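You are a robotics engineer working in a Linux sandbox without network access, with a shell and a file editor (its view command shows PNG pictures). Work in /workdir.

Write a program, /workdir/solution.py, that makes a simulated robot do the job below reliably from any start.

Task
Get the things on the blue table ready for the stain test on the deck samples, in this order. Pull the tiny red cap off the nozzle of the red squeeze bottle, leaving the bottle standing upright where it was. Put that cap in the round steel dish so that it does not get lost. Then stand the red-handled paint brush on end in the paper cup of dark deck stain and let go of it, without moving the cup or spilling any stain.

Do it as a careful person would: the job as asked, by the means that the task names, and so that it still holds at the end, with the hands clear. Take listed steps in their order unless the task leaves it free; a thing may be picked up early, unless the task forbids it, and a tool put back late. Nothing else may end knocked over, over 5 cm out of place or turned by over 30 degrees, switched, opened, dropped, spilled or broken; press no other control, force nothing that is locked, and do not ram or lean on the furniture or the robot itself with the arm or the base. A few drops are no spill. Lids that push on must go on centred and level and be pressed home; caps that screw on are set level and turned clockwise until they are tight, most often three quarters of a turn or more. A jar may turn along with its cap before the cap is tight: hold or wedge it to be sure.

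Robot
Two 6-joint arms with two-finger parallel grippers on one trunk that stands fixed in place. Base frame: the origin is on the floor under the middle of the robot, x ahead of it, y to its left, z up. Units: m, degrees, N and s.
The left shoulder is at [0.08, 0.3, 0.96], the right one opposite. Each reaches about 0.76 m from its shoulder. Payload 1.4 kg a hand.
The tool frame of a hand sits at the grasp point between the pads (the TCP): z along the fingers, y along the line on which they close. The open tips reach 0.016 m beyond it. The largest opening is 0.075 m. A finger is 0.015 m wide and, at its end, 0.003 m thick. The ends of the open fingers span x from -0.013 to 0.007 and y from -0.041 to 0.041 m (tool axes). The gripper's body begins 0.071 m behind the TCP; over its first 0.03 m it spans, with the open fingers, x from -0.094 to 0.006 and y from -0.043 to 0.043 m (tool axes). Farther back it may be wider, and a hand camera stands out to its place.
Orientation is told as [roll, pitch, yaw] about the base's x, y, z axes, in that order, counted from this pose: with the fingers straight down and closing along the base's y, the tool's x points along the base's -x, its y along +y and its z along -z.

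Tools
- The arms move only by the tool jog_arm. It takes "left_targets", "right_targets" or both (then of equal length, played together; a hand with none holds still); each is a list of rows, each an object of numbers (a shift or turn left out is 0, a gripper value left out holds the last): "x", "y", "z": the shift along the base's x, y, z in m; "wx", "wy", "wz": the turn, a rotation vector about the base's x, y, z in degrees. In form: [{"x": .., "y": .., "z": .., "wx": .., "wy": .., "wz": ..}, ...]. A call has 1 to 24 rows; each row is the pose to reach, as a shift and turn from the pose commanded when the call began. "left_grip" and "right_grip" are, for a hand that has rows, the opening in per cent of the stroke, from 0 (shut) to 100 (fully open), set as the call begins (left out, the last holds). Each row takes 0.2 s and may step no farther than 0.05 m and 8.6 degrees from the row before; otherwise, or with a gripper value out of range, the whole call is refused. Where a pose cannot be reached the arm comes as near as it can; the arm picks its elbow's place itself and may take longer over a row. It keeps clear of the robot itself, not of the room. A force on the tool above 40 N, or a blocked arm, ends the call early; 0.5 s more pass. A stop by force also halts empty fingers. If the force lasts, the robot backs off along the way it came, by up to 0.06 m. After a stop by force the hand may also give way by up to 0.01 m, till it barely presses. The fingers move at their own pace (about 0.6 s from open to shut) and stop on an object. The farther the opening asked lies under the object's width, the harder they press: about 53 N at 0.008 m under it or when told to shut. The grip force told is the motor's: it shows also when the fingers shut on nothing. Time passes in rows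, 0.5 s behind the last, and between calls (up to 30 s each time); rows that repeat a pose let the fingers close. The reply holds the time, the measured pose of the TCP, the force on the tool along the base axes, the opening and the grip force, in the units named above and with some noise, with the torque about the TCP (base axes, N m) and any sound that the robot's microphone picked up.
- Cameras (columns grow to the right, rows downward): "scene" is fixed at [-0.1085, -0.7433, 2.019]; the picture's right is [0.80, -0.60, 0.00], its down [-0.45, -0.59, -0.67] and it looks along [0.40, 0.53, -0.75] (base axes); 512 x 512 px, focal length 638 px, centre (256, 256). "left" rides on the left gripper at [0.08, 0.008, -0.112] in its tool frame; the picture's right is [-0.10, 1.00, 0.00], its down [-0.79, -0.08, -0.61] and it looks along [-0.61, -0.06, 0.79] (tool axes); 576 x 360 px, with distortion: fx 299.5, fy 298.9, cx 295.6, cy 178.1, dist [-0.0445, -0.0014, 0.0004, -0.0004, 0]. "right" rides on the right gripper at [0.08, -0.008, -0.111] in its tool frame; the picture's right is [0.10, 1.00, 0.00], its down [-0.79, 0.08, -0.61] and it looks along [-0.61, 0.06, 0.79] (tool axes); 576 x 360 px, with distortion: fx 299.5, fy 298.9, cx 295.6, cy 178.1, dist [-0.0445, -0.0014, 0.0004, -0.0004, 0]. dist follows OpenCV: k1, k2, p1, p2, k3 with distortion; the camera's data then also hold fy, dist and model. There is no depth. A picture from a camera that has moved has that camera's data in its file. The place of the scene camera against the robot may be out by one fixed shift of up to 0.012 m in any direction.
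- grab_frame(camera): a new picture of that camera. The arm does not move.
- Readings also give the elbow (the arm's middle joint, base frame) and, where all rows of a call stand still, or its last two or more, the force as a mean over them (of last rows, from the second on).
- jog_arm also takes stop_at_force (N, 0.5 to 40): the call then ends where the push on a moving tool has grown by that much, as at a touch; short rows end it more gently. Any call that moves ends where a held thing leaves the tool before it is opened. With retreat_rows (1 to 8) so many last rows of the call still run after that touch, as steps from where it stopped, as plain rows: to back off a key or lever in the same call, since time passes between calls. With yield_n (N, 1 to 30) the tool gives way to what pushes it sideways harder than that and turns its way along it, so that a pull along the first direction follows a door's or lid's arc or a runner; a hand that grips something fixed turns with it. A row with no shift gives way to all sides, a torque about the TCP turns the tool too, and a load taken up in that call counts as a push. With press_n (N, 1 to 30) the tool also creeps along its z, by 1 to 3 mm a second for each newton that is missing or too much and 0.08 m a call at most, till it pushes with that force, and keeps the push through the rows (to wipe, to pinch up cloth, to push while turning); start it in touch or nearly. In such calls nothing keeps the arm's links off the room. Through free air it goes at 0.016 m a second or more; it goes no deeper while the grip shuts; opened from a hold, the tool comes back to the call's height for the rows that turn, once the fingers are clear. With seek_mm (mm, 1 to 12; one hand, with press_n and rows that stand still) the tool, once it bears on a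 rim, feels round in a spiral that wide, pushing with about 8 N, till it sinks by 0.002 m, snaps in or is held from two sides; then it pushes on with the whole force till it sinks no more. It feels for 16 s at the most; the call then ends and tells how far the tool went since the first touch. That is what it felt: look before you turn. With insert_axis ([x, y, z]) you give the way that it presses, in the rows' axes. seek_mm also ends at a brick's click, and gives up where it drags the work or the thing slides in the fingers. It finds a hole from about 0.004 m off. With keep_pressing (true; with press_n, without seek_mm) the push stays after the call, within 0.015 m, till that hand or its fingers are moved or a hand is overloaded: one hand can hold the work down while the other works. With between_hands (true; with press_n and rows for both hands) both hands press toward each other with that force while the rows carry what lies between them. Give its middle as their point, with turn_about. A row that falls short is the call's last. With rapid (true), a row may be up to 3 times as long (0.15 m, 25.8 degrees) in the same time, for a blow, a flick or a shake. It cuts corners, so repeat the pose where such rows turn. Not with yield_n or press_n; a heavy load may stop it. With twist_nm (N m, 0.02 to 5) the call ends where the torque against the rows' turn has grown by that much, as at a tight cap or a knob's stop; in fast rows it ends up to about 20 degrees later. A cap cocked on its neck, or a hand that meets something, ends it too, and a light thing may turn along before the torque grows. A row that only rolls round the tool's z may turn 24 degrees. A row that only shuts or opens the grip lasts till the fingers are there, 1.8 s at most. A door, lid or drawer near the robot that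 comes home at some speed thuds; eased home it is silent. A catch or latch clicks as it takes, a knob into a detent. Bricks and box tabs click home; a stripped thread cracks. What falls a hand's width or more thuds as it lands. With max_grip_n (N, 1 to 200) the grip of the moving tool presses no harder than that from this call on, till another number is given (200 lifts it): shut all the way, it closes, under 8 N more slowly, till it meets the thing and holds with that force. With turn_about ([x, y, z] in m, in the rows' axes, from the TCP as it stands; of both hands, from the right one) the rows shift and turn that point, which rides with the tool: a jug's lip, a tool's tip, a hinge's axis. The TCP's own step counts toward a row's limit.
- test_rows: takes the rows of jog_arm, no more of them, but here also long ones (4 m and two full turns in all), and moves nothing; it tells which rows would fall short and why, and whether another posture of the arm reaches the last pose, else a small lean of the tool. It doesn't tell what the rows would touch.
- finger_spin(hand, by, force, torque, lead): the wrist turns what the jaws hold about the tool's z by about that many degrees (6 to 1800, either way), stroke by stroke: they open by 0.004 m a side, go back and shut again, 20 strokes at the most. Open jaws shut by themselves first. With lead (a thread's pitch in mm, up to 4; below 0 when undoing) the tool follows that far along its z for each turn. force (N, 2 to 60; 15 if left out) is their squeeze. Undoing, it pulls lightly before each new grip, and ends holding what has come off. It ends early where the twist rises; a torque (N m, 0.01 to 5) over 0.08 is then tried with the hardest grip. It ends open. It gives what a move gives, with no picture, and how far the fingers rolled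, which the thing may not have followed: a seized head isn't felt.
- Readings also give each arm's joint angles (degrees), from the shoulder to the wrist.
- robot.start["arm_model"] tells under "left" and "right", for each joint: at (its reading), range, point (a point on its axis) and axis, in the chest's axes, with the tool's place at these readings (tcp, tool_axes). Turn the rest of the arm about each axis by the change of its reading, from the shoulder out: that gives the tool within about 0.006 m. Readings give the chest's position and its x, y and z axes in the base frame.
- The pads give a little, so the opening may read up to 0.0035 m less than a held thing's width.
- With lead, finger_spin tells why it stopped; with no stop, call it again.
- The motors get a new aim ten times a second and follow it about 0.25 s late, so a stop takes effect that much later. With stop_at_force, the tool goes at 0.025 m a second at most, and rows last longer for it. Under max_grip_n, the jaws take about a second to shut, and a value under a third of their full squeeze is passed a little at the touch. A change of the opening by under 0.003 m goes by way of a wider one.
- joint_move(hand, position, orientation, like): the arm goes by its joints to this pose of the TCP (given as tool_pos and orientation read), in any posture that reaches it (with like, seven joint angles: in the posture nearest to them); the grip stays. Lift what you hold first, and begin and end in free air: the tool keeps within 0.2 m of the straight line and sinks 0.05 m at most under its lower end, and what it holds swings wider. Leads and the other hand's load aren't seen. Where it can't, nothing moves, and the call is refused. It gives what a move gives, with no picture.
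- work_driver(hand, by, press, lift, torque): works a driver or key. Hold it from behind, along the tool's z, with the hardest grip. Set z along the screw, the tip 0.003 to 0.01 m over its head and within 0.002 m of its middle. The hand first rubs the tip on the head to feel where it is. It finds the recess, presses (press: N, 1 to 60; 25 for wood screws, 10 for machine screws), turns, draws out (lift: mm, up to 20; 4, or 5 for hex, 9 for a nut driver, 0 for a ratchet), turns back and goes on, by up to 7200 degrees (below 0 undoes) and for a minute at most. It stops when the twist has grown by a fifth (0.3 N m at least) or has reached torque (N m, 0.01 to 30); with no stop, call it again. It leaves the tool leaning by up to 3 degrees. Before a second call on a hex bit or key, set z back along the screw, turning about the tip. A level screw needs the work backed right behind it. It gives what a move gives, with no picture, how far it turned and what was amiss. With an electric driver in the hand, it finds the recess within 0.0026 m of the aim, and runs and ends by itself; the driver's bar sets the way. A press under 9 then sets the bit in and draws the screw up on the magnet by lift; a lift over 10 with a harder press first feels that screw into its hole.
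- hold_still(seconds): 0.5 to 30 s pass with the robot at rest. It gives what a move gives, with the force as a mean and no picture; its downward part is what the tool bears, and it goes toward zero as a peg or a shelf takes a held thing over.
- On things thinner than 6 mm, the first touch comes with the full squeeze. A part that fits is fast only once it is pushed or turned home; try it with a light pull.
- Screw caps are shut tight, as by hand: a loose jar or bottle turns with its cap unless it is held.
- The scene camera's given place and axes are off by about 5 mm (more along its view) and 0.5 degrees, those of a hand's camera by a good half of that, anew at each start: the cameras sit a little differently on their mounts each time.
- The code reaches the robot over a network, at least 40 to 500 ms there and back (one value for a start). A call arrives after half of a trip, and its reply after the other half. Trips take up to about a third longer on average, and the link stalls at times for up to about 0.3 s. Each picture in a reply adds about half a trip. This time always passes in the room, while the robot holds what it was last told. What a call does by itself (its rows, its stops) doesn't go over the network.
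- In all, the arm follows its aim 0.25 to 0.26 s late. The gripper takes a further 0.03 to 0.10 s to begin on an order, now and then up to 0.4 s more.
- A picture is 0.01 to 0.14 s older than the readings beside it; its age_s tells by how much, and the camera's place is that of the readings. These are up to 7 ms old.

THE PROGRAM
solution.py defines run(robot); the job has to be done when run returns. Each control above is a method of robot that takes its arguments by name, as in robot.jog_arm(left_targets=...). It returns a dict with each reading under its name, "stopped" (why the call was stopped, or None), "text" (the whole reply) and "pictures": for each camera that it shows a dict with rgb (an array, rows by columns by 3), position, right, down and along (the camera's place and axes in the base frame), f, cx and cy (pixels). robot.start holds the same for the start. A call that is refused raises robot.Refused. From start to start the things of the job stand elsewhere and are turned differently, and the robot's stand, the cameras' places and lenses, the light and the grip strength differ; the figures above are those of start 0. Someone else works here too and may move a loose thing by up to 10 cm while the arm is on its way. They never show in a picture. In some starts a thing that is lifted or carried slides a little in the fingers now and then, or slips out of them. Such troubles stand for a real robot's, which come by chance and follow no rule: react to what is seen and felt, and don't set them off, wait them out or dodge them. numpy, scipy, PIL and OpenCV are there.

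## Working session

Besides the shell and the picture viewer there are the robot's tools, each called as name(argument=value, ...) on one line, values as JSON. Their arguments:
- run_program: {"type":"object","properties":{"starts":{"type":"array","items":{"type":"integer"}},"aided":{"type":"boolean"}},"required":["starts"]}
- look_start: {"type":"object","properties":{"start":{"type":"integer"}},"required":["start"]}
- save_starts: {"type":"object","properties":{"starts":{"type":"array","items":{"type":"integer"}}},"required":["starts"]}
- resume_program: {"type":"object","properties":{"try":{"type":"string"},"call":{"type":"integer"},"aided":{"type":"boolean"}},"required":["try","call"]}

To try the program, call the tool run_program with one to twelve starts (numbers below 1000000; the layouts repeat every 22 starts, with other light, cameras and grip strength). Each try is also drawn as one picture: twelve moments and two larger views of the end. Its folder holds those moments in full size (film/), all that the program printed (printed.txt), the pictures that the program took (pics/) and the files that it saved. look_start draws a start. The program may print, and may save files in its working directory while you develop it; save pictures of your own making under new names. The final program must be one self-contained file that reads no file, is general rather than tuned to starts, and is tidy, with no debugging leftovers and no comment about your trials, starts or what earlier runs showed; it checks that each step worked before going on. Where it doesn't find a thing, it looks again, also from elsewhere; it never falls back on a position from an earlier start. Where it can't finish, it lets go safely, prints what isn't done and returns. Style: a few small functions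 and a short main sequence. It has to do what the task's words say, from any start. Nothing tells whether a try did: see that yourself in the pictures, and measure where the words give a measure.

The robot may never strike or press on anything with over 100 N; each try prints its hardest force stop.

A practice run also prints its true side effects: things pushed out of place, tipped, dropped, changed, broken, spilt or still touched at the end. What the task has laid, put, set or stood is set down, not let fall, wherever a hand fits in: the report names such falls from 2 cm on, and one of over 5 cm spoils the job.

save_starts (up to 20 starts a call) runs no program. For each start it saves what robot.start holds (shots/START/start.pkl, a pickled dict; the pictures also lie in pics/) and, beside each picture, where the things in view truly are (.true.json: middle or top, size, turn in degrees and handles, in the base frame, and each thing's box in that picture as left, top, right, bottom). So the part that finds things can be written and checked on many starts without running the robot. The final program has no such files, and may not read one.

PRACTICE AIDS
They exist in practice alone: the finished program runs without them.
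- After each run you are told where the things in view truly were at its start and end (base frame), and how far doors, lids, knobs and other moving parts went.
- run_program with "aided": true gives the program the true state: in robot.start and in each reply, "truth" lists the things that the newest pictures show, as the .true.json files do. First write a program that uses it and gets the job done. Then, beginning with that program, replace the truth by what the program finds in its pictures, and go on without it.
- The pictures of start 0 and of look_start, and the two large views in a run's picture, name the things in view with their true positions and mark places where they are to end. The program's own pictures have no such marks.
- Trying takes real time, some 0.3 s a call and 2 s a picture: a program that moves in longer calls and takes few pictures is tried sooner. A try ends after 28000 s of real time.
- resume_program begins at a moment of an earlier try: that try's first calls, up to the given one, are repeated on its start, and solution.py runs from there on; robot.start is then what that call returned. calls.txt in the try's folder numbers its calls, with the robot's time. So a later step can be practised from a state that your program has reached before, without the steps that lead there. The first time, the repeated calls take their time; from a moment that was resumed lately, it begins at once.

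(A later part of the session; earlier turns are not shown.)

```bash
cd /workdir && sed -n 330,760p solution.py
```

```text
    return np.array(list(itertools.product(*axes)))


def align(view, things, slack):
    """The things' poses in the camera's frame, swung together by up to slack pixels to suit the picture."""
    swings = grid((slack, 2), (slack, 2), (0, 1)) / view.f[0]
    poses = [inv(view.camera()) @ thing.pose() for thing in things]
    scores = sum(scan(view, thing.shape, T, np.cross(swings, apply(T, thing.shape.middle))) ** 2
                 for thing, T in zip(things, poses))
    swing = swings[(scores * (1 - 0.2 * (norm(swings, axis=1) * view.f[0] / slack) ** 2)).argmax()]
    return [pose(R=turn(swing)) @ T for T in poses]


def fit(views, things, parts, slack=12):
    """Change the errors of the parts, each within about its spread, till the things' outlines suit the views.

    Returns, for each view and thing, the share of the outline that the picture bears out.
    """
    before = np.array([part.error for part in parts])
    spread = np.array([part.spread for part in parts], float)
    pairs = list(itertools.product(views, things))

    def poses():
        return [A @ B for A, B in itertools.product([inv(v.camera()) for v in views], [t.pose() for t in things])]

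    def match(starts, reach):
        return [match_edges(view, thing.shape, T, reach) for (view, thing), T in zip(pairs, starts)]

    def misfit(x, matches, scale):
        change = np.zeros(spread.shape)
        change[spread > 0] = x
        for part, error in zip(parts, before + change * spread):
            part.error = error
        rows = [x]
        for (view, _), T, (points, normals, found, weights, _) in zip(pairs, poses(), matches):
            miss = ((view.project(apply(T, points)) - found) * normals).sum(1)
            rows.append(weights * np.sign(miss) * scale * np.sqrt(np.log1p((miss / scale) ** 2)))
        return np.concatenate(rows)

    x = np.zeros((spread > 0).sum())
    starts = [T for view in views for T in align(view, things, slack)]
    for reach in (8, 6, 4, 3, 2):
        x = least_squares(misfit, x, args=(match(starts, reach), reach / 3), method="lm", max_nfev=8 * len(x)).x
        misfit(x, [], 1)
        starts = poses()
    return np.reshape([m[4] for m in match(starts, 2)], (len(views), len(things)))


# ---------------------------------------------------------------- the robot

JOINTS = [0, 1, 3, 4, 5, 6]  # the third reading belongs to no joint
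OPEN, HALF_OPEN = 0.075, 0.055
FINGER_COVER = [(0, 0.008, 0.008), (-0.008, -0.015, 0.018), (-0.02, -0.05, 0.03)]
FINGER_SPHERES = 2 * len(FINGER_COVER)
HAND_COVER = [(-0.044, 0, -0.11, 0.055), (-0.044, 0, -0.165, 0.05), (0.08, 0, -0.112, 0.026), (0.04, 0, -0.125, 0.02)]


class Thing(Part):
    """A shape at a pose, given in the base frame or, while an arm holds it, in that arm's tool frame."""

    def __init__(self, name, shape, T=None, holder=None):
        super().__init__([0] * 6)
        self.name, self.shape = name, shape
        self.put(T, holder)

    def put(self, T, holder=None):
        """Set the pose (base frame, or None if it is not known) and the arm that holds the thing."""
        self.T, self.holder, self.error = inv(holder.tool()) @ T if holder else T, holder, np.zeros(6)
        on_table = [0.01, 0.01, 0, 0, 0, 0.1 * (self.shape is BRUSH)]
        self.spread = [0.004] * 3 + [0.03, 0.1, 0.03] if holder else on_table

    def local(self):
        return self.corrected(self.T)

    def pose(self):
        return self.holder.tool() @ self.local() if self.holder else self.local()

    def middle(self):
        return apply(self.pose(), self.shape.middle)


class SceneCamera(Part):
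    def __init__(self, robot):
        super().__init__([0.007] * 3 + [0.5 * DEG] * 3)
        self.robot = robot

    def camera(self, view):
        return self.corrected(view.T)

    def look(self):
        return View(self.robot.grab_frame(camera="scene")["pictures"]["scene"], self)


class Arm(Part):
    """An arm with its camera. Its error is that of the joint readings; postures are true joint angles."""

    def __init__(self, robot, side):
        super().__init__([2 * DEG] * 6)
        self.robot, self.side, self.load, self.heard = robot, side, None, ""
        model, chest = robot.start["arm_model"][side], np.array(robot.start["chest position"])
        self.rest, self.limits = (np.array(model[key])[JOINTS] * DEG for key in ("at", "range"))
        self.pivots, self.axes = np.array(model["point"])[JOINTS] + chest, unit(np.array(model["axis"])[JOINTS])
        self.rest_tool = pose(model["tcp"] + chest, turn(turn_vector(np.array(model["tool_axes"], float).T)))
        self.read(robot.start)
        self.command = self.fk(self.angles)
        self.lens = inv(self.command) @ View(robot.start["pictures"][side]).T
        self.mount, self.calibrated = Part([0.003] * 3 + [0.3 * DEG] * 3), False

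    def frames(self, q):
        T, frames = np.eye(4), []
        for pivot, axis, angle in zip(self.pivots, self.axes, q - self.rest):
            R = turn(axis * angle)
            T = T @ pose(pivot - R @ pivot, R)
            frames.append(T)
        return np.array(frames)

    def fk(self, q):
        return self.frames(q)[-1] @ self.rest_tool

    def joints(self, frames):
        """The joints' pivots and axes in the base frame."""
        pivots, axes = (np.einsum("nij,nj->ni", frames[:, :3, :3], v) for v in (self.pivots, self.axes))
        return pivots + frames[:, :3, 3], axes

    def step(self, q, T, damping):
        """A damped change of the posture q that brings the tool nearer to T, and how far off it is."""
        frames = self.frames(q)
        now, (pivots, axes) = frames[-1] @ self.rest_tool, self.joints(frames)
        miss = np.concatenate(difference(T, now)) * [1, 1, 1, 0.2, 0.2, 0.2]
        J = np.r_[np.cross(axes, place(now) - pivots).T, 0.2 * axes.T]
        return J.T @ np.linalg.solve(J @ J.T + damping ** 2 * np.eye(6), miss), norm(miss)

    def ik(self, T, q=None, margin=0.0, within=0.0):
        """The posture near q that puts the tool at T, or within that of it, that far from the joints' stops."""
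        if q is None:
            q = np.array([self.swing(place(T)), 20 * DEG, 80 * DEG, 30 * DEG, 90 * DEG, 0])
        for _ in range(30):
            step, miss = self.step(q, T, 0.03 if within else 0.0055)
            if miss < 5e-5:
                return q
            q = np.clip(q + step * min(1, 0.5 / np.abs(step).max()), *(self.limits + [margin, -margin]).T)
        return q if miss < within else None

    def slack(self, q):
        """How much farther the arm could stretch from posture q."""
        shoulder, elbow, wrist = self.joints(self.frames(q))[0][1:4]
        return norm(elbow - shoulder) + norm(wrist - elbow) - norm(wrist - shoulder)

    def overhang(self, q):
        """How far the wrist stands out from the first joint's axis; the tool cannot be steered across that axis."""
        pivots, axes = self.joints(self.frames(q))
        return (pivots[4] - pivots[0]) @ np.cross(axes[1], Z)

    def bearing(self, point):
        return heading(point - self.pivots[0])

    def swing(self, point):
        """The angle of the first joint that points the arm at a point."""
        return self.bearing(point) * self.axes[0, 2]

    def read(self, reply):
        roll, pitch, yaw = np.array(reply[self.side + "_orientation"]) * DEG
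        T = pose(reply[self.side + "_tool_pos"], turn(yaw * Z) @ turn(pitch * Y) @ turn(roll * X) @ aim(0, 0))
        rough = np.array(reply[self.side + "_joint angles"])[JOINTS] * DEG
        fine = self.ik(T, rough, -1)
        self.angles, self.width = rough if fine is None else fine, float(reply[self.side + "_grip_width"])

    def posture(self):
        return self.angles + self.error

    def tool(self):
        return self.fk(self.posture())

    def camera(self, view):
        return self.fk(view.angles + self.error) @ self.mount.corrected(self.lens)

    def fingers(self):
        return [Thing("finger", FINGERS[side], self.tool() @ pose(side * self.width / 2 * Y), self) for side in FINGERS]

    def look(self, hide_fingers=True):
        view = View(self.robot.grab_frame(camera=self.side)["pictures"][self.side], self)
        angles = self.ik(view.T @ inv(self.lens), self.angles, -1)
        view.angles = self.angles = self.angles if angles is None else angles
        view.clear[275:] = 0
        for finger in self.fingers() * hide_fingers:
            view.hide(apply(inv(self.mount.corrected(self.lens)) @ finger.T, finger.shape.rings.reshape(-1, 3)))
        return view

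    def calibrate(self):
        """Find how the camera sits on the hand from the fingers; this needs a light ground behind them."""
        if not self.calibrated:
            view, fingers = self.look(hide_fingers=False), self.fingers()
            self.mount.error = np.zeros(6)
            self.calibrated = fit([view], fingers, [self.mount], 24).min() > 0.55

    def spheres(self, q=None, at_work=False):
        """Spheres (x, y, z, radius) that cover the fingers, the hand, its load and the forearm in posture q."""
        frames = self.frames(self.posture() if q is None else q)
        tool, (pivots, _) = frames[-1] @ self.rest_tool, self.joints(frames)
        width = HALF_OPEN if at_work else self.width
        hand = [(x, side * width / 2, z, r) for side in (-1, 1) for x, z, r in FINGER_COVER] + HAND_COVER
        if self.load and self.load.shape is BRUSH and not at_work:
            head = grid((0, 1), (0.016, 0.016), (0.04, 0.04)) + 0.052 * Z
            hand += [(*point, 0.012) for point in apply(self.load.local(), head)]
        hand = np.array(hand)
        return np.r_[np.c_[apply(tool, hand[:, :3]), hand[:, 3]], np.c_[np.linspace(*pivots[2:4], 5), [0.045] * 5]]

    def jog(self, poses, **options):
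        """Send the tool through poses (as the readings give them) from where it reads to be."""
        base = self.fk(self.angles)
        for first in range(0, len(poses), 24):
            batch = poses[first:first + 24]
            steps = [np.concatenate(difference(T, base)) / [1, 1, 1, DEG, DEG, DEG] for T in batch]
            rows = [dict(zip(("x", "y", "z", "wx", "wy", "wz"), step.tolist())) for step in steps]
            reply = self.robot.jog_arm(**{self.side + "_targets": rows}, **options)
            self.read(reply)
            base, self.heard = batch[-1], self.heard + (reply.get("heard") or "")
            ordered = nudge(self.command, steps[-1][:3], DEG * steps[-1][3:])
            self.command = self.fk(self.angles) if reply["stopped"] else ordered
            if self.load and (self.width < 0.004 or "left the tool" in (reply["stopped"] or "")):
                lost, self.load = self.load, None
                lost.put(None)
                raise Trouble(f"the {lost.name} slipped out of the fingers")
            if reply["stopped"]:
                raise Trouble(f"the {self.side} arm was stopped: {reply['stopped']}")

    def follow(self, postures, pace=0.04):
        """Go through the postures by the joints, by about pace metres a row."""
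        poses = []
        for a, b in zip([self.posture()] + postures, postures):
            fine = [self.fk(q - self.error) for q in np.linspace(a, b, 9)]
            length = 8 * max(max(norm(shift), 0.3 * norm(swing)) for shift, swing in map(difference, fine[1:], fine))
            poses += [self.fk(q - self.error) for q in np.linspace(a, b, int(length / pace) + 2)[1:]]
        self.jog(poses)

    def move(self, T, pace=0.015, within=None):
        """Go straight to T and, if a tolerance is given, settle there."""
        now, postures = self.tool(), [self.posture()]
        shift, rotation = difference(T, now)
        if not within or norm(shift) > 0.006:
            for share in np.linspace(0, 1, int(norm(shift) / 0.04) + 2)[1:]:
                postures.append(self.ik(nudge(now, share * shift, share * rotation), postures[-1], -3 * DEG, 0.008))
                if postures[-1] is None:
                    raise Trouble(f"the {self.side} arm does not reach")
            self.follow(postures[1:], pace)
        if within:
            self.settle(T, within)

    def settle(self, T, within, urge=0.02):
        """The joints stop short on their friction: urge them on, but not so far as to lean on anything."""
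        urged = np.zeros(3)
        for _ in range(8):
            goal = self.posture() + self.step(self.posture(), T, 0.1)[0]
            shift = place(self.fk(goal)) - place(self.tool())
            if norm(shift) < within or norm(urged) > urge:
                return
            urged += shift
            self.follow([goal], 0.01)

    def pull(self, distance):
        """Run the command upward, shared among the joints so that the force on the tool is straight up."""
        pivots, axes = self.joints(self.frames(self.posture()))
        levers = np.cross(axes, place(self.tool()) - pivots)[:, 2]
        self.follow([self.posture() + distance * levers / (levers @ levers)], 0.01)

    def relax(self):
        """Bring the command back to the tool if it has run ahead, so that the arm neither presses nor pulls."""
        now = self.fk(self.angles)
        shift, rotation = difference(now, self.command)
        if norm(shift) > 0.01:
            self.jog([nudge(now, share * shift, share * rotation) for share in np.linspace(0, 1, 7)[1:]])

    def grip(self, width, force=200):
        rows = [self.fk(self.angles)] * (4 if force == 200 else 8)
        self.jog(rows, max_grip_n=force, **{self.side + "_grip": 100 * width / OPEN})


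# ---------------------------------------------------------------- the bench

SEEN = 0.55  # the share of an outline that shows a thing to be there
SPOTS = grid((0.33, 0.006), (0.55, 0.006), (0, 1)) + [0.58, -0.08, 0]
UP, PARK = np.array([[0, -25, 80, 70, 90, 0], [-40, -40, 90, 60, 90, 0]]) * DEG
LOOKOUTS = np.array([[30, -10, 76, 84, 90, 0], [5, -25, 88, 82, 90, 0], [45, -25, 88, 82, 90, 0]]) * DEG
MARGIN = 6 * DEG
DISH_FLOOR = 0.017


def raised(q, angle):
    """The posture with the whole arm swung up about the shoulder."""
    return q - [0, angle, 0, 0, 0, 0]


def raisings(arm, q):
    """The posture, and the same raised by steps for as long as the wrist stays in front of the shoulder."""
    return [q] + [up for up in (raised(q, angle * DEG) for angle in range(8, 60, 8)) if arm.overhang(up) > 0.08]


class Bench:
    """The things on the table, the eyes that find them and the arms that move among them."""

    def __init__(self, robot):
        self.robot, self.scene, self.arms = robot, SceneCamera(robot), [Arm(robot, "left"), Arm(robot, "right")]
        self.bottle, self.dish = Thing("bottle", CAPPED_BOTTLE), Thing("dish", DISH)
        self.cup, self.brush, self.cap = Thing("cup", CUP), Thing("brush", BRUSH), Thing("cap", CAP)
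        self.things = [self.bottle, self.dish, self.cup, self.brush]
        self.used_lookouts = []

    def other(self, arm):
        return self.arms[arm is self.arms[0]]

    def dish_floor(self):
        return apply(self.dish.pose(), DISH_FLOOR * Z)

    def in_dish(self, point):
        return bool(norm((point - self.dish_floor())[:2]) < 0.065)

    def known(self):
        return [thing for thing in self.things if thing.T is not None and not thing.holder]

    def find(self, thing, views, within=np.inf):
        """Search the views for a thing, within a distance of its last place. Returns whether it was found."""
        poses, spots = [standing((0, 0))], SPOTS
        if thing.holder:
            tool, T = thing.holder.tool(), thing.pose()
            poses = [nudge(T, rotation=swing * DEG * tool[:3, 1], about=place(tool)) for swing in range(-60, 61, 3)]
            spots = grid((0.008, 0.004), (0.008, 0.004), (0.03, 0.005))
        elif thing is self.brush:
            poses = [lying((0, 0), yaw * DEG) for yaw in range(0, 360, 10)]
        if thing.T is not None and not thing.holder:
            spots = SPOTS[norm((SPOTS - thing.middle())[:, :2], axis=1) < within]
        for view in views:
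            score, T = search(view, thing.shape, poses, spots)
            if score > (0.45 if thing in (self.dish, self.brush) else 0.72):
                candidate = Thing(thing.name, thing.shape, T, thing.holder)
                if fit([view], [candidate], [candidate], 4) > SEEN:
                    thing.put(candidate.pose(), thing.holder)
                    return True
        return False

    def locate(self, thing, views, arm=None):
        """Fit a thing and an arm's error to new views, searching them if need be. Returns whether they show it."""
        if thing is self.cap:
            return self.spot_cap(views[0])
        parts = [thing, arm] if arm else [thing]
        for search_again in (True, False):
            before = [part.error for part in parts]
            shares = fit(views, [thing], parts).ravel()
            if (shares[:2].max() if thing.holder else shares[0]) > SEEN:
                return True
            for part, error in zip(parts, before):
                part.error = error
            if not (search_again and self.find(thing, views, 0.13)):
                return False

    def spot_cap(self, view):
        """Place the fallen cap at the nearest red speck that the view shows. Returns whether there is one."""
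        was = place(self.cap.pose())
        spots = [spot for spot, _ in red_specks(view, was[2]) if norm(spot - was) < 0.024]
        if spots:
            self.cap.put(pose(min(spots, key=lambda spot: norm(spot - was))))
        return bool(spots)

    def watch(self, thing, arm, arm_moved=True):
        """Measure a thing with an arm's camera and the scene camera; it has to be about where it was."""
        was, views = thing.middle(), [arm.look(), self.scene.look()]
        if not self.locate(thing, views, arm if arm_moved else None):
            raise Trouble(f"the {thing.name} is not where the {arm.side} hand looks for it")
        if norm(thing.middle() - was) > 0.025:
            raise Trouble(f"the {thing.name} has been moved")
        return views

    def refresh(self):
        """Notice things that have been moved; returns those that the scene camera does not show."""
        views = [self.scene.look()]
        return [thing for thing in self.known() if not self.locate(thing, views)]

    def look_around(self):
        """Views of the table from the scene camera and from the free hands."""
        views = [self.scene.look()]
        for arm in self.arms:
            if not arm.load:
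                for q in LOOKOUTS:
                    self.travel(arm, q)
                    arm.calibrate()
                    views.append(arm.look())
                self.travel(arm, PARK)
        return views

    def survey(self):
        """Find the things, and with them the errors of the arms and the cameras."""
        for arm in self.arms:
            arm.follow([UP, PARK])
        views = self.look_around()
        for thing in self.things:
            self.find(thing, views[:1])
        fit(views, self.known(), [self.scene, *self.arms, *self.known(), *views[1:]], 36)
        for arm in self.arms:
            arm.spread = [0.4 * DEG] * 6
        for thing in self.things:
            if thing.T is None:
                self.find(thing, views[1:])

    def require(self, *things):
        """Make sure of the things' places, looking from the hands for any that the scene camera does not show."""
        unseen = self.refresh()
        missing = [thing for thing in things if thing in unseen or thing.T is None]
        views = self.look_around() if missing else []
        for thing in missing:
            if not self.find(thing, views):
                raise Trouble(f"the {thing.name} was not found")

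    def gaps(self, centres, radii, ignore=()):
        """The room between each sphere and the things that stand on the table."""
        gaps = np.ones(len(centres))
        for thing in (self.bottle, self.dish, self.cup):
            if thing not in ignore and thing.T is not None:
                away = centres - place(thing.pose())
                out, over = norm(away[:, :2], axis=1) - thing.shape.radius, away[:, 2] - thing.shape.height
                gaps = np.minimum(gaps, np.hypot(np.maximum(out, 0), np.maximum(over, 0)) - radii)
        return gaps

    def room(self, arm, postures, ignore=(), at_work=False):
        """The least room that the arm has to the things, the other arm and the table in these postures.

        At work, the fingers are half open and may touch the table and the load is left out.
        """
        if any(q is None for q in postures):
            return -1
        spheres, others = np.array([arm.spheres(q, at_work) for q in postures]), self.other(arm).spheres()
        above = (spheres[..., 2] - spheres[..., 3] - TABLE)[:, FINGER_SPHERES * at_work:]
        spheres = spheres.reshape(-1, 4)
```

```bash
cd /workdir && sed -n 760,1205p solution.py
```

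```text
        spheres = spheres.reshape(-1, 4)
        between = norm(spheres[:, None, :3] - others[:, :3], axis=-1) - spheres[:, 3:] - others[:, 3]
        return min(self.gaps(spheres[:, :3], spheres[:, 3], ignore).min(), between.min() - 0.02, above.min())

    def travel(self, arm, goal, pace=0.04):
        """Go to a posture by the lowest route that keeps clear of everything."""
        if goal is None:
            raise Trouble(f"the {arm.side} arm does not reach")
        start = arm.posture()
        wanted = min(0.04, self.room(arm, [start, goal]) - 0.004)
        vias = itertools.product(raisings(arm, start), raisings(arm, goal))
        routes = []
        for via in sorted(vias, key=lambda via: sorted((place(arm.fk(q))[2] for q in via), reverse=True)):
            route = [*via, goal]
            way = np.concatenate([np.linspace(a, b, 14) for a, b in zip([start] + route, route)])
            routes.append((self.room(arm, way), route))
            if routes[-1][0] > wanted:
                break
        room, route = max(routes, key=lambda option: option[0])
        if room < min(0.005, wanted):
            raise Trouble(f"the {arm.side} arm has no clear way")
        arm.follow(route, pace)
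        arm.command = arm.fk(arm.angles)  # in free air the two agree, even if a row has fallen short


# ---------------------------------------------------------------- planning

TIGHT, ROOM, AMPLE = 0.002, 0.012, 0.035  # clearances: the least, a good one, and all that is of use


def most_room(options):
    return max((room for room, _, _ in options), default=-1)


def choose(options, what):
    """The best of (room, cost, plan) options: a good clearance comes first, then the room less the cost."""
    options = [((room > ROOM, min(room, AMPLE) - cost), plan) for room, cost, plan in options if room > TIGHT]
    if not options:
        raise Trouble(f"no way to reach {what}")
    return max(options, key=lambda option: option[0])[1]


def leeway(bench, arm, poses, on_the_way=(), ignore=(), at_work=True):
    """The least room that the arm has in these poses and on its way there; little reach to spare counts too."""
    postures = [arm.ik(T, margin=MARGIN) for T in (*poses, *on_the_way)]
    room = bench.room(arm, postures, ignore, at_work)
    return min(room, *(0.008 + 1.5 * arm.slack(q) for q in postures[:len(poses)])) if room > 0 else room


def standoff(arm, T, distance):
    """The pose that points at T's place from that far, leaning no more than the arm's reach needs."""
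    across = turn(arm.bearing(place(T)) * Z) @ Y
    for lean in range(0, 50, 7):
        back = nudge(T, rotation=-lean * DEG * across) @ pose(-distance * Z)
        if arm.ik(back, margin=MARGIN) is not None:
            break
    return back


def cap_approach(bottle, yaw, pitch):
    """Tool poses that close in on the cap from the side; the last has it between the fingertips."""
    at = apply(bottle.pose(), 0.222 * Z) - aim(yaw, pitch) @ [0.001, 0, 0.005]
    stages = [(0.16, 30 * DEG), (0.08, 15 * DEG), (0.03, 0), (0, 0)]
    return [pose(at - back * turn(yaw * Z) @ X, aim(yaw, pitch - dip)) for back, dip in stages]


def low_over(point, R):
    """The tool pose with axes R that has the lowest corner of the fingertips at a point, for a low grip."""
    return pose(point - R @ [0, 0, 0.016] + 0.0065 * abs(R[2, 0]) * Z + 0.007 * R[:, 2] * [1, 1, 0], R)


def plan_low(bench, arm, point):
    """Options for the tool's axes when the fingertips go down to a point in the dish or on the table."""
    dish = [bench.dish] * bench.in_dish(point)
    for off, pitch in itertools.product(range(-80, 81, 20), (0, 10, 20, 30, 40) if dish else (0, 15, 28, 37, 44)):
        R = aim(arm.bearing(point) + off * DEG, pitch * DEG)
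        T = low_over(point, R)
        yield leeway(bench, arm, [T], [standoff(arm, T, 0.11)], dish), 1e-4 * (abs(off) + abs(pitch - 20)), (arm, R)


def plan_cap(bench):
    """Options for the arm, its heading and its pitch when it pulls the cap."""
    for arm in bench.arms:
        to_dish = most_room(plan_low(bench, arm, bench.dish_floor()))
        for off, pitch in itertools.product((0, -15, 15, -30, 30), (80, 90, 100, 110)):
            yaw = arm.bearing(place(bench.bottle.pose())) + off * DEG
            poses = cap_approach(bench.bottle, yaw, pitch * DEG)
            room = leeway(bench, arm, poses, [nudge(poses[-1], 0.05 * Z)], [bench.bottle], at_work=False)
            yield min(room, to_dish), 1e-4 * (abs(off) + 3 * abs(pitch - 90)), (arm, yaw, pitch * DEG)


def handle_grasp(brush, tilt, flipped=False):
    """The tool pose that grips the lying brush (pose) by its neck, the fingers tilted toward the bristles."""
    yaw = heading(brush[:3, 2])
    R = aim(yaw + np.pi, tilt) if flipped else aim(yaw, -tilt)
    return low_over(apply(brush, 0.15 * Z) * [1, 1, 0] + (TABLE + 0.0005) * Z, R)


def upright(cup, yaw, height, lean=0.0):
    """Pose of the brush with its tip that high over the middle of the cup, leaning toward yaw."""
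    return pose(apply(cup.pose(), height * Z), turn((yaw + np.pi) * Z) @ turn(-lean * Y))


def plan_dip(bench, arm, held):
    """Options for the heading in which the arm lowers the brush (at held in the tool frame) into the cup."""
    for off in (0, -15, 15, -30, 30):
        yaw = arm.bearing(place(bench.cup.pose())) + off * DEG
        poses = [upright(bench.cup, yaw, *stage) @ inv(held) for stage in ((HOVER, 0), (FLOOR, 0), (FLOOR, LEAN))]
        yield leeway(bench, arm, poses, [nudge(poses[-1], turn(yaw * Z) @ WITHDRAW)]), 1e-4 * abs(off), yaw


def grasp_room(bench, arm, T):
    q = arm.ik(T, margin=MARGIN)
    if q is None:
        return -1
    return leeway(bench, arm, [T], [standoff(arm, T, 0.11), arm.fk(raised(q, 15 * DEG))])


def plan_brush(bench, brush):
    """Options for the arm and the tilt with which it takes the brush (pose) to stand it in the cup."""
    for arm, tilt in itertools.product(bench.arms, (0, 7, 14, 24, -7, -14)):
        T = handle_grasp(brush, tilt * DEG)
        room = grasp_room(bench, arm, T)
        if room > 0:
            room = min(room, most_room(plan_dip(bench, arm, inv(T) @ brush)))
            yield room, 2e-4 * abs(tilt - 4) + 0.01 * (arm.side == "left"), (arm, tilt * DEG)


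def plan_turn(bench):
    """Options for laying the brush down again where it can be taken with its bristles toward the hand's camera."""
    grasps = list(itertools.product(bench.arms, np.array([0, -15, 15, -30, 30, -45, 45]) * DEG, (False, True)))
    grasps = [(grasp_room(bench, grasp[0], handle_grasp(bench.brush.pose(), *grasp[1:])), grasp) for grasp in grasps]
    for spot, yaw in itertools.product(grid((0, 1), (0.2, 0.05)) + [0.42, -0.22], (-120, -90, 90, 120)):
        laid = lying(spot, yaw * DEG)
        free = bench.gaps(apply(laid, np.linspace(0, 0.22, 8)[:, None] * Z), 0.04).min()
        if free > ROOM:
            free = min(free, max([min(room, AMPLE) - cost for room, cost, _ in plan_brush(bench, laid)], default=-1))
        for room, (arm, tilt, flipped) in grasps:
            if room > TIGHT and free > ROOM:
                room = min(room, free, grasp_room(bench, arm, handle_grasp(laid, tilt, flipped)))
                yield room, 0.03 * norm(spot - bench.brush.middle()[:2]) + 0.01 * abs(tilt), (arm, tilt, flipped, laid)


def plan_aside(bench, arm):
    """Options for the tool's pose when it lays its load on a free spot of the table."""
    for spot, yaw in itertools.product(grid((0.1, 0.1), (0.3, 0.05)) + [0.47, -0.05], range(0, 360, 45)):
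        if arm.load is bench.brush:
            T = lying(spot, yaw * DEG) @ inv(arm.load.local())
            points = apply(lying(spot, yaw * DEG), np.linspace(0, 0.22, 8)[:, None] * Z)
        else:
            points = np.array([[*spot, TABLE + 0.003]])
            T = low_over(points[0], aim(yaw * DEG, 20 * DEG))
        room = min(bench.gaps(points, 0.03).min(), grasp_room(bench, arm, T))
        yield room, 0.01 * norm(spot - place(arm.tool())[:2]), T


def plan_lookout(bench, arm, point):
    """Options for a posture from which the hand's camera sees the point and what is above it, a fresh one first."""
    for off, pitch, distance in itertools.product((0, -20, 20, -40, 40), (30, 42, 55), (0.33, 0.39, 0.46, 0.54)):
        R = aim(arm.bearing(point) + off * DEG, pitch * DEG)
        eye = point - distance * R @ turn(-27 * DEG * Y) @ Z
        q = arm.ik(pose(eye - R @ place(arm.lens), R), margin=MARGIN)
        if q is not None:
            sight = bench.gaps(np.linspace(eye, point, 20), 0.02, [bench.cup, bench.dish]).min()
            used = sum(norm(place(arm.fk(q)) - place(arm.fk(old))) < 0.08 for old in bench.used_lookouts)
            cost = 1e-4 * (abs(off) + abs(pitch - 42)) + 0.05 * (distance - 0.33) + 0.02 * used
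            yield min(bench.room(arm, [q]) - 0.02, sight), cost, q


# ---------------------------------------------------------------- the steps

HOVER, FLOOR = 0.14, 0.007  # heights of the brush's tip: clear of the cup's rim, and just over its bottom
GENTLY = 15  # newtons of grip on the cap
LEAN, WITHDRAW = 11 * DEG, np.array([-0.08, 0, 0.03])
# what shows of the brush, and the height and lean that it goes to next
DIP_STAGES = [(BRUSH, 0.125, 0), (BRUSH, 0.08, 0), (HANDLE, 0.04, 0), (HANDLE, 0.022, LEAN), (HANDLE, FLOOR, LEAN)]


def take_hold(arm, thing, thinnest, thickest):
    """Check that the shut fingers have the thing between them."""
    if not thinnest < arm.width < thickest:
        raise Trouble(f"the fingers missed the {thing.name}")
    thing.put(thing.pose(), arm)
    arm.load = thing


def let_go(arm, width):
    arm.relax()
    thing, arm.load = arm.load, None
    thing.put(thing.pose())
    arm.grip(width)


def lift(arm):
    """Raise the hand, straight up if it reaches."""
    above = nudge(arm.tool(), HOVER * Z)
    if arm.ik(above, arm.posture(), MARGIN) is None:
        arm.follow([raised(arm.posture(), 14 * DEG)], 0.015)
    else:
        arm.move(above)


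def reach_down(bench, arm, thing, opening, target):
    """Put the open fingers round a thing on the table, looking again as they near the pose target()."""
    arm.grip(opening)
    bench.travel(arm, arm.ik(standoff(arm, target(), 0.11)))
    bench.watch(thing, arm)
    arm.move(standoff(arm, target(), 0.035), within=0.005)
    bench.watch(thing, arm)
    arm.move(nudge(target(), 0.008 * Z), within=0.003)
    bench.watch(thing, arm)
    arm.move(target(), pace=0.005, within=0.002)


def set_down(arm, T, width):
    """Lower the load until the tool is at T, and let go of it."""
    arm.move(nudge(T, 0.012 * Z), within=0.004)
    arm.move(T, pace=0.005, within=0.003)
    let_go(arm, width)


def pinch_cap(arm, T):
    """Shut the fingers gently on the cap, clear of the nozzle; its taper tells whether they are low enough."""
    arm.heard = ""
    for drop in (0, 0.003, 0.006):
        if drop:
            arm.grip(0.03)
        arm.settle(nudge(T, -drop * Z), 0.0015, urge=0.04)
        arm.grip(0, GENTLY)
        if arm.width > 0.006 or "pop" in arm.heard:
            return


def nozzle_height(bench, arm):
    """How high over the fingertips the hand's camera shows the nozzle's tip, even if the bottle has come along."""
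    bottle = Thing("bottle", BOTTLE, bench.bottle.pose())
    bottle.spread = [0.008] * 3 + [0.03, 0.03, 0]
    fit([arm.look()], [bottle], [bottle])
    return (apply(bottle.pose(), NOZZLE_TIP * Z) - place(arm.tool()))[2]


def tug(bench, arm):
    """Pull upward by degrees and see that the bottle stays behind; if it does not, let go."""
    start, parted = arm.tool(), nozzle_height(bench, arm) - 0.003
    try:
        for distance in [0.02] + [0.004] * 16:
            if (place(arm.tool()) - place(start))[2] < 0.006 and not arm.heard.endswith("snap"):
                arm.pull(distance)
    except Trouble:
        if not arm.load:
            raise
    if nozzle_height(bench, arm) > parted:
        arm.relax()
        if nozzle_height(bench, arm) > parted:
            let_go(arm, 0.045)
            raise Trouble("the cap did not come off")
    arm.move(nudge(start, 0.03 * Z), within=0.006)


def cap_on_nozzle(bench, view):
    points = apply(inv(view.camera()) @ bench.bottle.pose(), grid(*[(0.002, 0.002)] * 3) + 0.221 * Z)
    return lookup(view.maps["red"], view.project(points)[None]).mean() > 0.3


def pull_cap(bench):
    bottle = bench.bottle
    bench.require(bottle, bench.dish)
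    if bench.cap.holder:
        return
    arm, yaw, pitch = choose(plan_cap(bench), "the cap")
    arm.grip(0.045)
    bench.travel(arm, arm.ik(cap_approach(bottle, yaw, pitch)[0]))
    view = bench.watch(bottle, arm)[0]
    if bottle.shape is BOTTLE and not cap_on_nozzle(bench, view):
        return bench.travel(arm, PARK)
    for stage, within in ((1, 0.005), (2, 0.004), (3, 0.003)):
        arm.move(cap_approach(bottle, yaw, pitch)[stage], within=within)
        bench.watch(bottle, arm)
    pinch_cap(arm, cap_approach(bottle, yaw, pitch)[3])
    bottle.shape = BOTTLE
    bench.cap.put(bottle.pose() @ pose(NOZZLE_TIP * Z))
    take_hold(arm, bench.cap, 0.004, 0.012)
    tug(bench, arm)
    arm.move(nudge(cap_approach(bottle, yaw, pitch)[2], 0.02 * Z))
    arm.move(cap_approach(bottle, yaw, pitch)[0])
    bench.watch(bottle, arm)


def cap_in_dish(bench, views):
    return any(bench.in_dish(spot) for view in views for spot, _ in red_specks(view, bench.dish_floor()[2]))


def recover_cap(bench, views):
    """Pick the cap up from where the views show it on the table; if they do not, look at the nozzle again."""
    specks = [(spot, bare) for view in views for spot, bare in red_specks(view, TABLE + 0.004)
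              if bare > 0.5 and norm(SPOTS[:, :2] - spot[:2], axis=1).min() < 0.05]
    if not specks:
        pull_cap(bench)
        if not bench.cap.holder:
            raise Trouble("the cap was not found")
        return
    spot = max(specks, key=lambda a: sum(bare ** 4 for spot, bare in specks if norm(spot - a[0]) < 0.02))[0]
    bench.cap.put(pose(spot))
    arm, R = choose((option for arm in bench.arms for option in plan_low(bench, arm, spot)), "the cap")
    reach_down(bench, arm, bench.cap, 0.035, lambda: low_over(place(bench.cap.pose()) - 0.006 * Z, R))
    arm.grip(0, GENTLY)
    take_hold(arm, bench.cap, 0.004, 0.016)
    lift(arm)


def put_cap_in_dish(bench):
    bench.require(bench.dish)
    if not bench.cap.holder:
        views = bench.look_around()
        if cap_in_dish(bench, views):
            return
        recover_cap(bench, views)
    arm, R = choose(plan_low(bench, bench.cap.holder, bench.dish_floor()), "the dish")
    bench.travel(arm, arm.ik(standoff(arm, low_over(bench.dish_floor(), R), 0.11)), 0.025)
    bench.watch(bench.dish, arm)
    set_down(arm, low_over(bench.dish_floor(), R), 0.04)
    arm.move(standoff(arm, arm.tool(), 0.11))
    if not cap_in_dish(bench, bench.watch(bench.dish, arm)):
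        raise Trouble("the cap is not seen in the dish")
    bench.travel(arm, PARK)


def pick_brush(bench, arm, tilt, flipped=False):
    reach_down(bench, arm, bench.brush, HALF_OPEN, lambda: handle_grasp(bench.brush.pose(), tilt, flipped))
    arm.grip(0)
    take_hold(arm, bench.brush, 0.014, 0.034)
    lift(arm)


def lay_down(bench, arm, T):
    bench.travel(arm, arm.ik(standoff(arm, T, 0.11)), 0.025)
    set_down(arm, T, HALF_OPEN)
    lift(arm)
    bench.travel(arm, PARK)


def turn_brush(bench, arm, tilt, flipped, laid):
    pick_brush(bench, arm, tilt, flipped)
    lay_down(bench, arm, laid @ inv(bench.brush.local()))
    bench.brush.put(laid)
    bench.require(bench.brush)


def fetch_brush(bench):
    """Pick the brush up for the dip, first laying it down anew if it lies the wrong way for that."""
    bench.require(bench.brush)
    room = most_room(plan_brush(bench, bench.brush.pose()))
    turns = list(plan_turn(bench)) if room < ROOM else []
    if most_room(turns) > room:
        turn_brush(bench, *choose(turns, "the brush"))
    pick_brush(bench, *choose(plan_brush(bench, bench.brush.pose()), "the brush"))


def dip_brush(bench):
    """Lower the held brush into the cup while the other hand's camera and the scene camera watch both."""
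    brush, cup, arm = bench.brush, bench.cup, bench.brush.holder
    watcher = bench.other(arm)
    bench.refresh()
    yaw = choose(plan_dip(bench, arm, brush.local()), "the cup")

    def target(height, lean=0.0):
        return upright(cup, yaw, height, lean) @ inv(brush.local())

    bench.travel(arm, arm.ik(target(HOVER)), 0.025)
    watcher.grip(OPEN)
    lookout = choose(plan_lookout(bench, watcher, apply(cup.pose(), 0.11 * Z)), "a view of the cup")
    bench.used_lookouts.append(lookout)
    bench.travel(watcher, lookout)
    for stage, (shape, height, lean) in enumerate(DIP_STAGES):
        views, brush.shape = bench.watch(cup, watcher, arm_moved=stage == 0) + [arm.look()], shape
        seen, brush.shape = bench.locate(brush, views, arm), BRUSH
        if not seen:
            raise Trouble("the brush is not seen over the cup")
        arm.move(target(height, lean), pace=0.008, within=0.002)
    let_go(arm, OPEN)
    brush.put(None)
    arm.move(nudge(arm.tool(), turn(yaw * Z) @ WITHDRAW))
    bench.travel(arm, PARK)
    return bench.watch(cup, watcher)


def brush_in_cup(bench, view):
    """Whether the view shows the handle rising from the cup."""
    leans = [upright(bench.cup, yaw * DEG, FLOOR, lean * DEG) for yaw in range(0, 360, 15) for lean in (4, 14, 19, 24)]
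    poses = [T @ pose(R=turn(spin * DEG * Z)) for T in leans for spin in (0, 60, 120)]
    return search(view, HANDLE, poses, grid((0.012, 0.004), (0.012, 0.004), (0, 1)))[0] > 0.6


def stand_brush(bench):
    brush = bench.brush
    if brush.holder and most_room(plan_dip(bench, brush.holder, brush.local())) <= TIGHT:
        put_loads_aside(bench)
    if not brush.holder:
        bench.require(bench.cup)
        if brush.T is None and brush_in_cup(bench, bench.scene.look()):
            return
        fetch_brush(bench)
    if not any(brush_in_cup(bench, view) for view in dip_brush(bench)):
        raise Trouble("the brush is not seen standing in the cup")


def stand_clear(bench):
    """Lift the hands away from the things, and park those that hold nothing."""
    for arm in bench.arms:
        if not arm.load and arm.width < 0.04:
            arm.grip(0.045)
        if bench.room(arm, [arm.posture()]) < 0.03:
            lift(arm)
    for arm in bench.arms:
        if not arm.load and norm(arm.posture() - PARK) > 0.2:
            bench.travel(arm, PARK)


def put_loads_aside(bench):
    for arm in bench.arms:
        if arm.load:
            lay_down(bench, arm, choose(plan_aside(bench, arm), "a free spot"))


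def achieve(bench, step, name, tries):
    """Take a step, standing clear and starting it afresh after any trouble. Returns whether it worked."""
    for tried in range(tries):
        try:
            if tried:
                stand_clear(bench)
            step(bench)
            return True
        except (Trouble, bench.robot.Refused) as trouble:
            print(f"Could not yet {name}: {trouble}.")
    return False


def run(robot):
    bench = Bench(robot)
    steps = [(Bench.survey, "look over the table"), (pull_cap, "pull the cap off the bottle"),
             (put_cap_in_dish, "put the cap in the dish"), (stand_brush, "stand the brush in the cup")]
    while steps and achieve(bench, *steps[0], tries=6):
        steps.pop(0)
    achieve(bench, stand_clear, "clear the hands", tries=2)
    achieve(bench, put_loads_aside, "lay down what is held", tries=2)
    print("Not done: " + ", ".join(name for _, name in steps) + "." if steps else "All done.")
```

```bash
cd /workdir && cp solution.py /tmp/solution_055.py && md5sum solution.py && cat dev/check.py && cat dev/dishes.json | head -c 600
```

```text
9f6f6cf316456219469b57336a8bfffb  solution.py
# check.py 'runs/0NN_*' : per run, the last hand-camera picture that looks straight at the dish, and the last film frame
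import sys,glob,json,cv2,numpy as np,re
sys.path.insert(0,'/workdir')
tiles=[];ends=[]
dishes=json.loads(sys.argv[2])
for d in sorted(glob.glob(sys.argv[1])):
    s=int(d.split('start')[1]); c=np.r_[dishes[str(s%22)],0.917]; best=None
    for j in sorted(glob.glob(d+'/pics/*_left.json')+glob.glob(d+'/pics/*_right.json')):
        p=json.load(open(j)); v=c-np.array(p['position']); z=v@np.array(p['along'])
        if z<=0: continue
        u=np.array([v@np.array(p['right']),v@np.array(p['down'])])/z*p['f']+[p['cx'],p['cy']]
        if np.linalg.norm(v)<0.27 and abs(u[0]-295)<70 and 10<u[1]<140: best=j,u
    im=cv2.imread(best[0][:-4]+'png')[:200,150:440].copy(); cv2.putText(im,f'{s} {best[0].split("/")[-1][:-5]}',(3,192),0,.5,(0,255,255),1); tiles.append(im)
    e=cv2.imread(sorted(glob.glob(d+'/film/*.png'))[-1]); e=cv2.resize(e,(400,400*e.shape[0]//e.shape[1]),interpolation=cv2.INTER_AREA); cv2.putText(e,str(s),(3,16),0,.6,(0,255,255),2); ends.append(e)
def sheet(t,n):
    t=t+[t[0]*0]*(-len(t)%n); return np.vstack([np.hstack(t[i:i+n]) for i in range(0,len(t),n)])
cv2.imwrite('dev/s.png',sheet(tiles,4)); cv2.imwrite('dev/s.jpg',sheet(ends,4))
{"0":[0.454,0.183],"1":[0.37,0.238],"2":[0.451,0.174],"3":[0.512,0.15],"4":[0.381,0.248],"5":[0.44,0.014],"6":[0.471,0.036],"7":[0.392,0.229],"8":[0.433,0.167],"10":[0.525,0.231],"11":[0.42,0.071],"12":[0.455,0.199],"13":[0.469,0.203],"14":[0.417,0.129],"15":[0.388,0.155],"16":[0.372,0.109],"17":[0.484,0.243],"18":[0.364,0.124],"19":[0.444,0.233],"20":[0.521,0.153],"21":[0.531,0.13]}
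```

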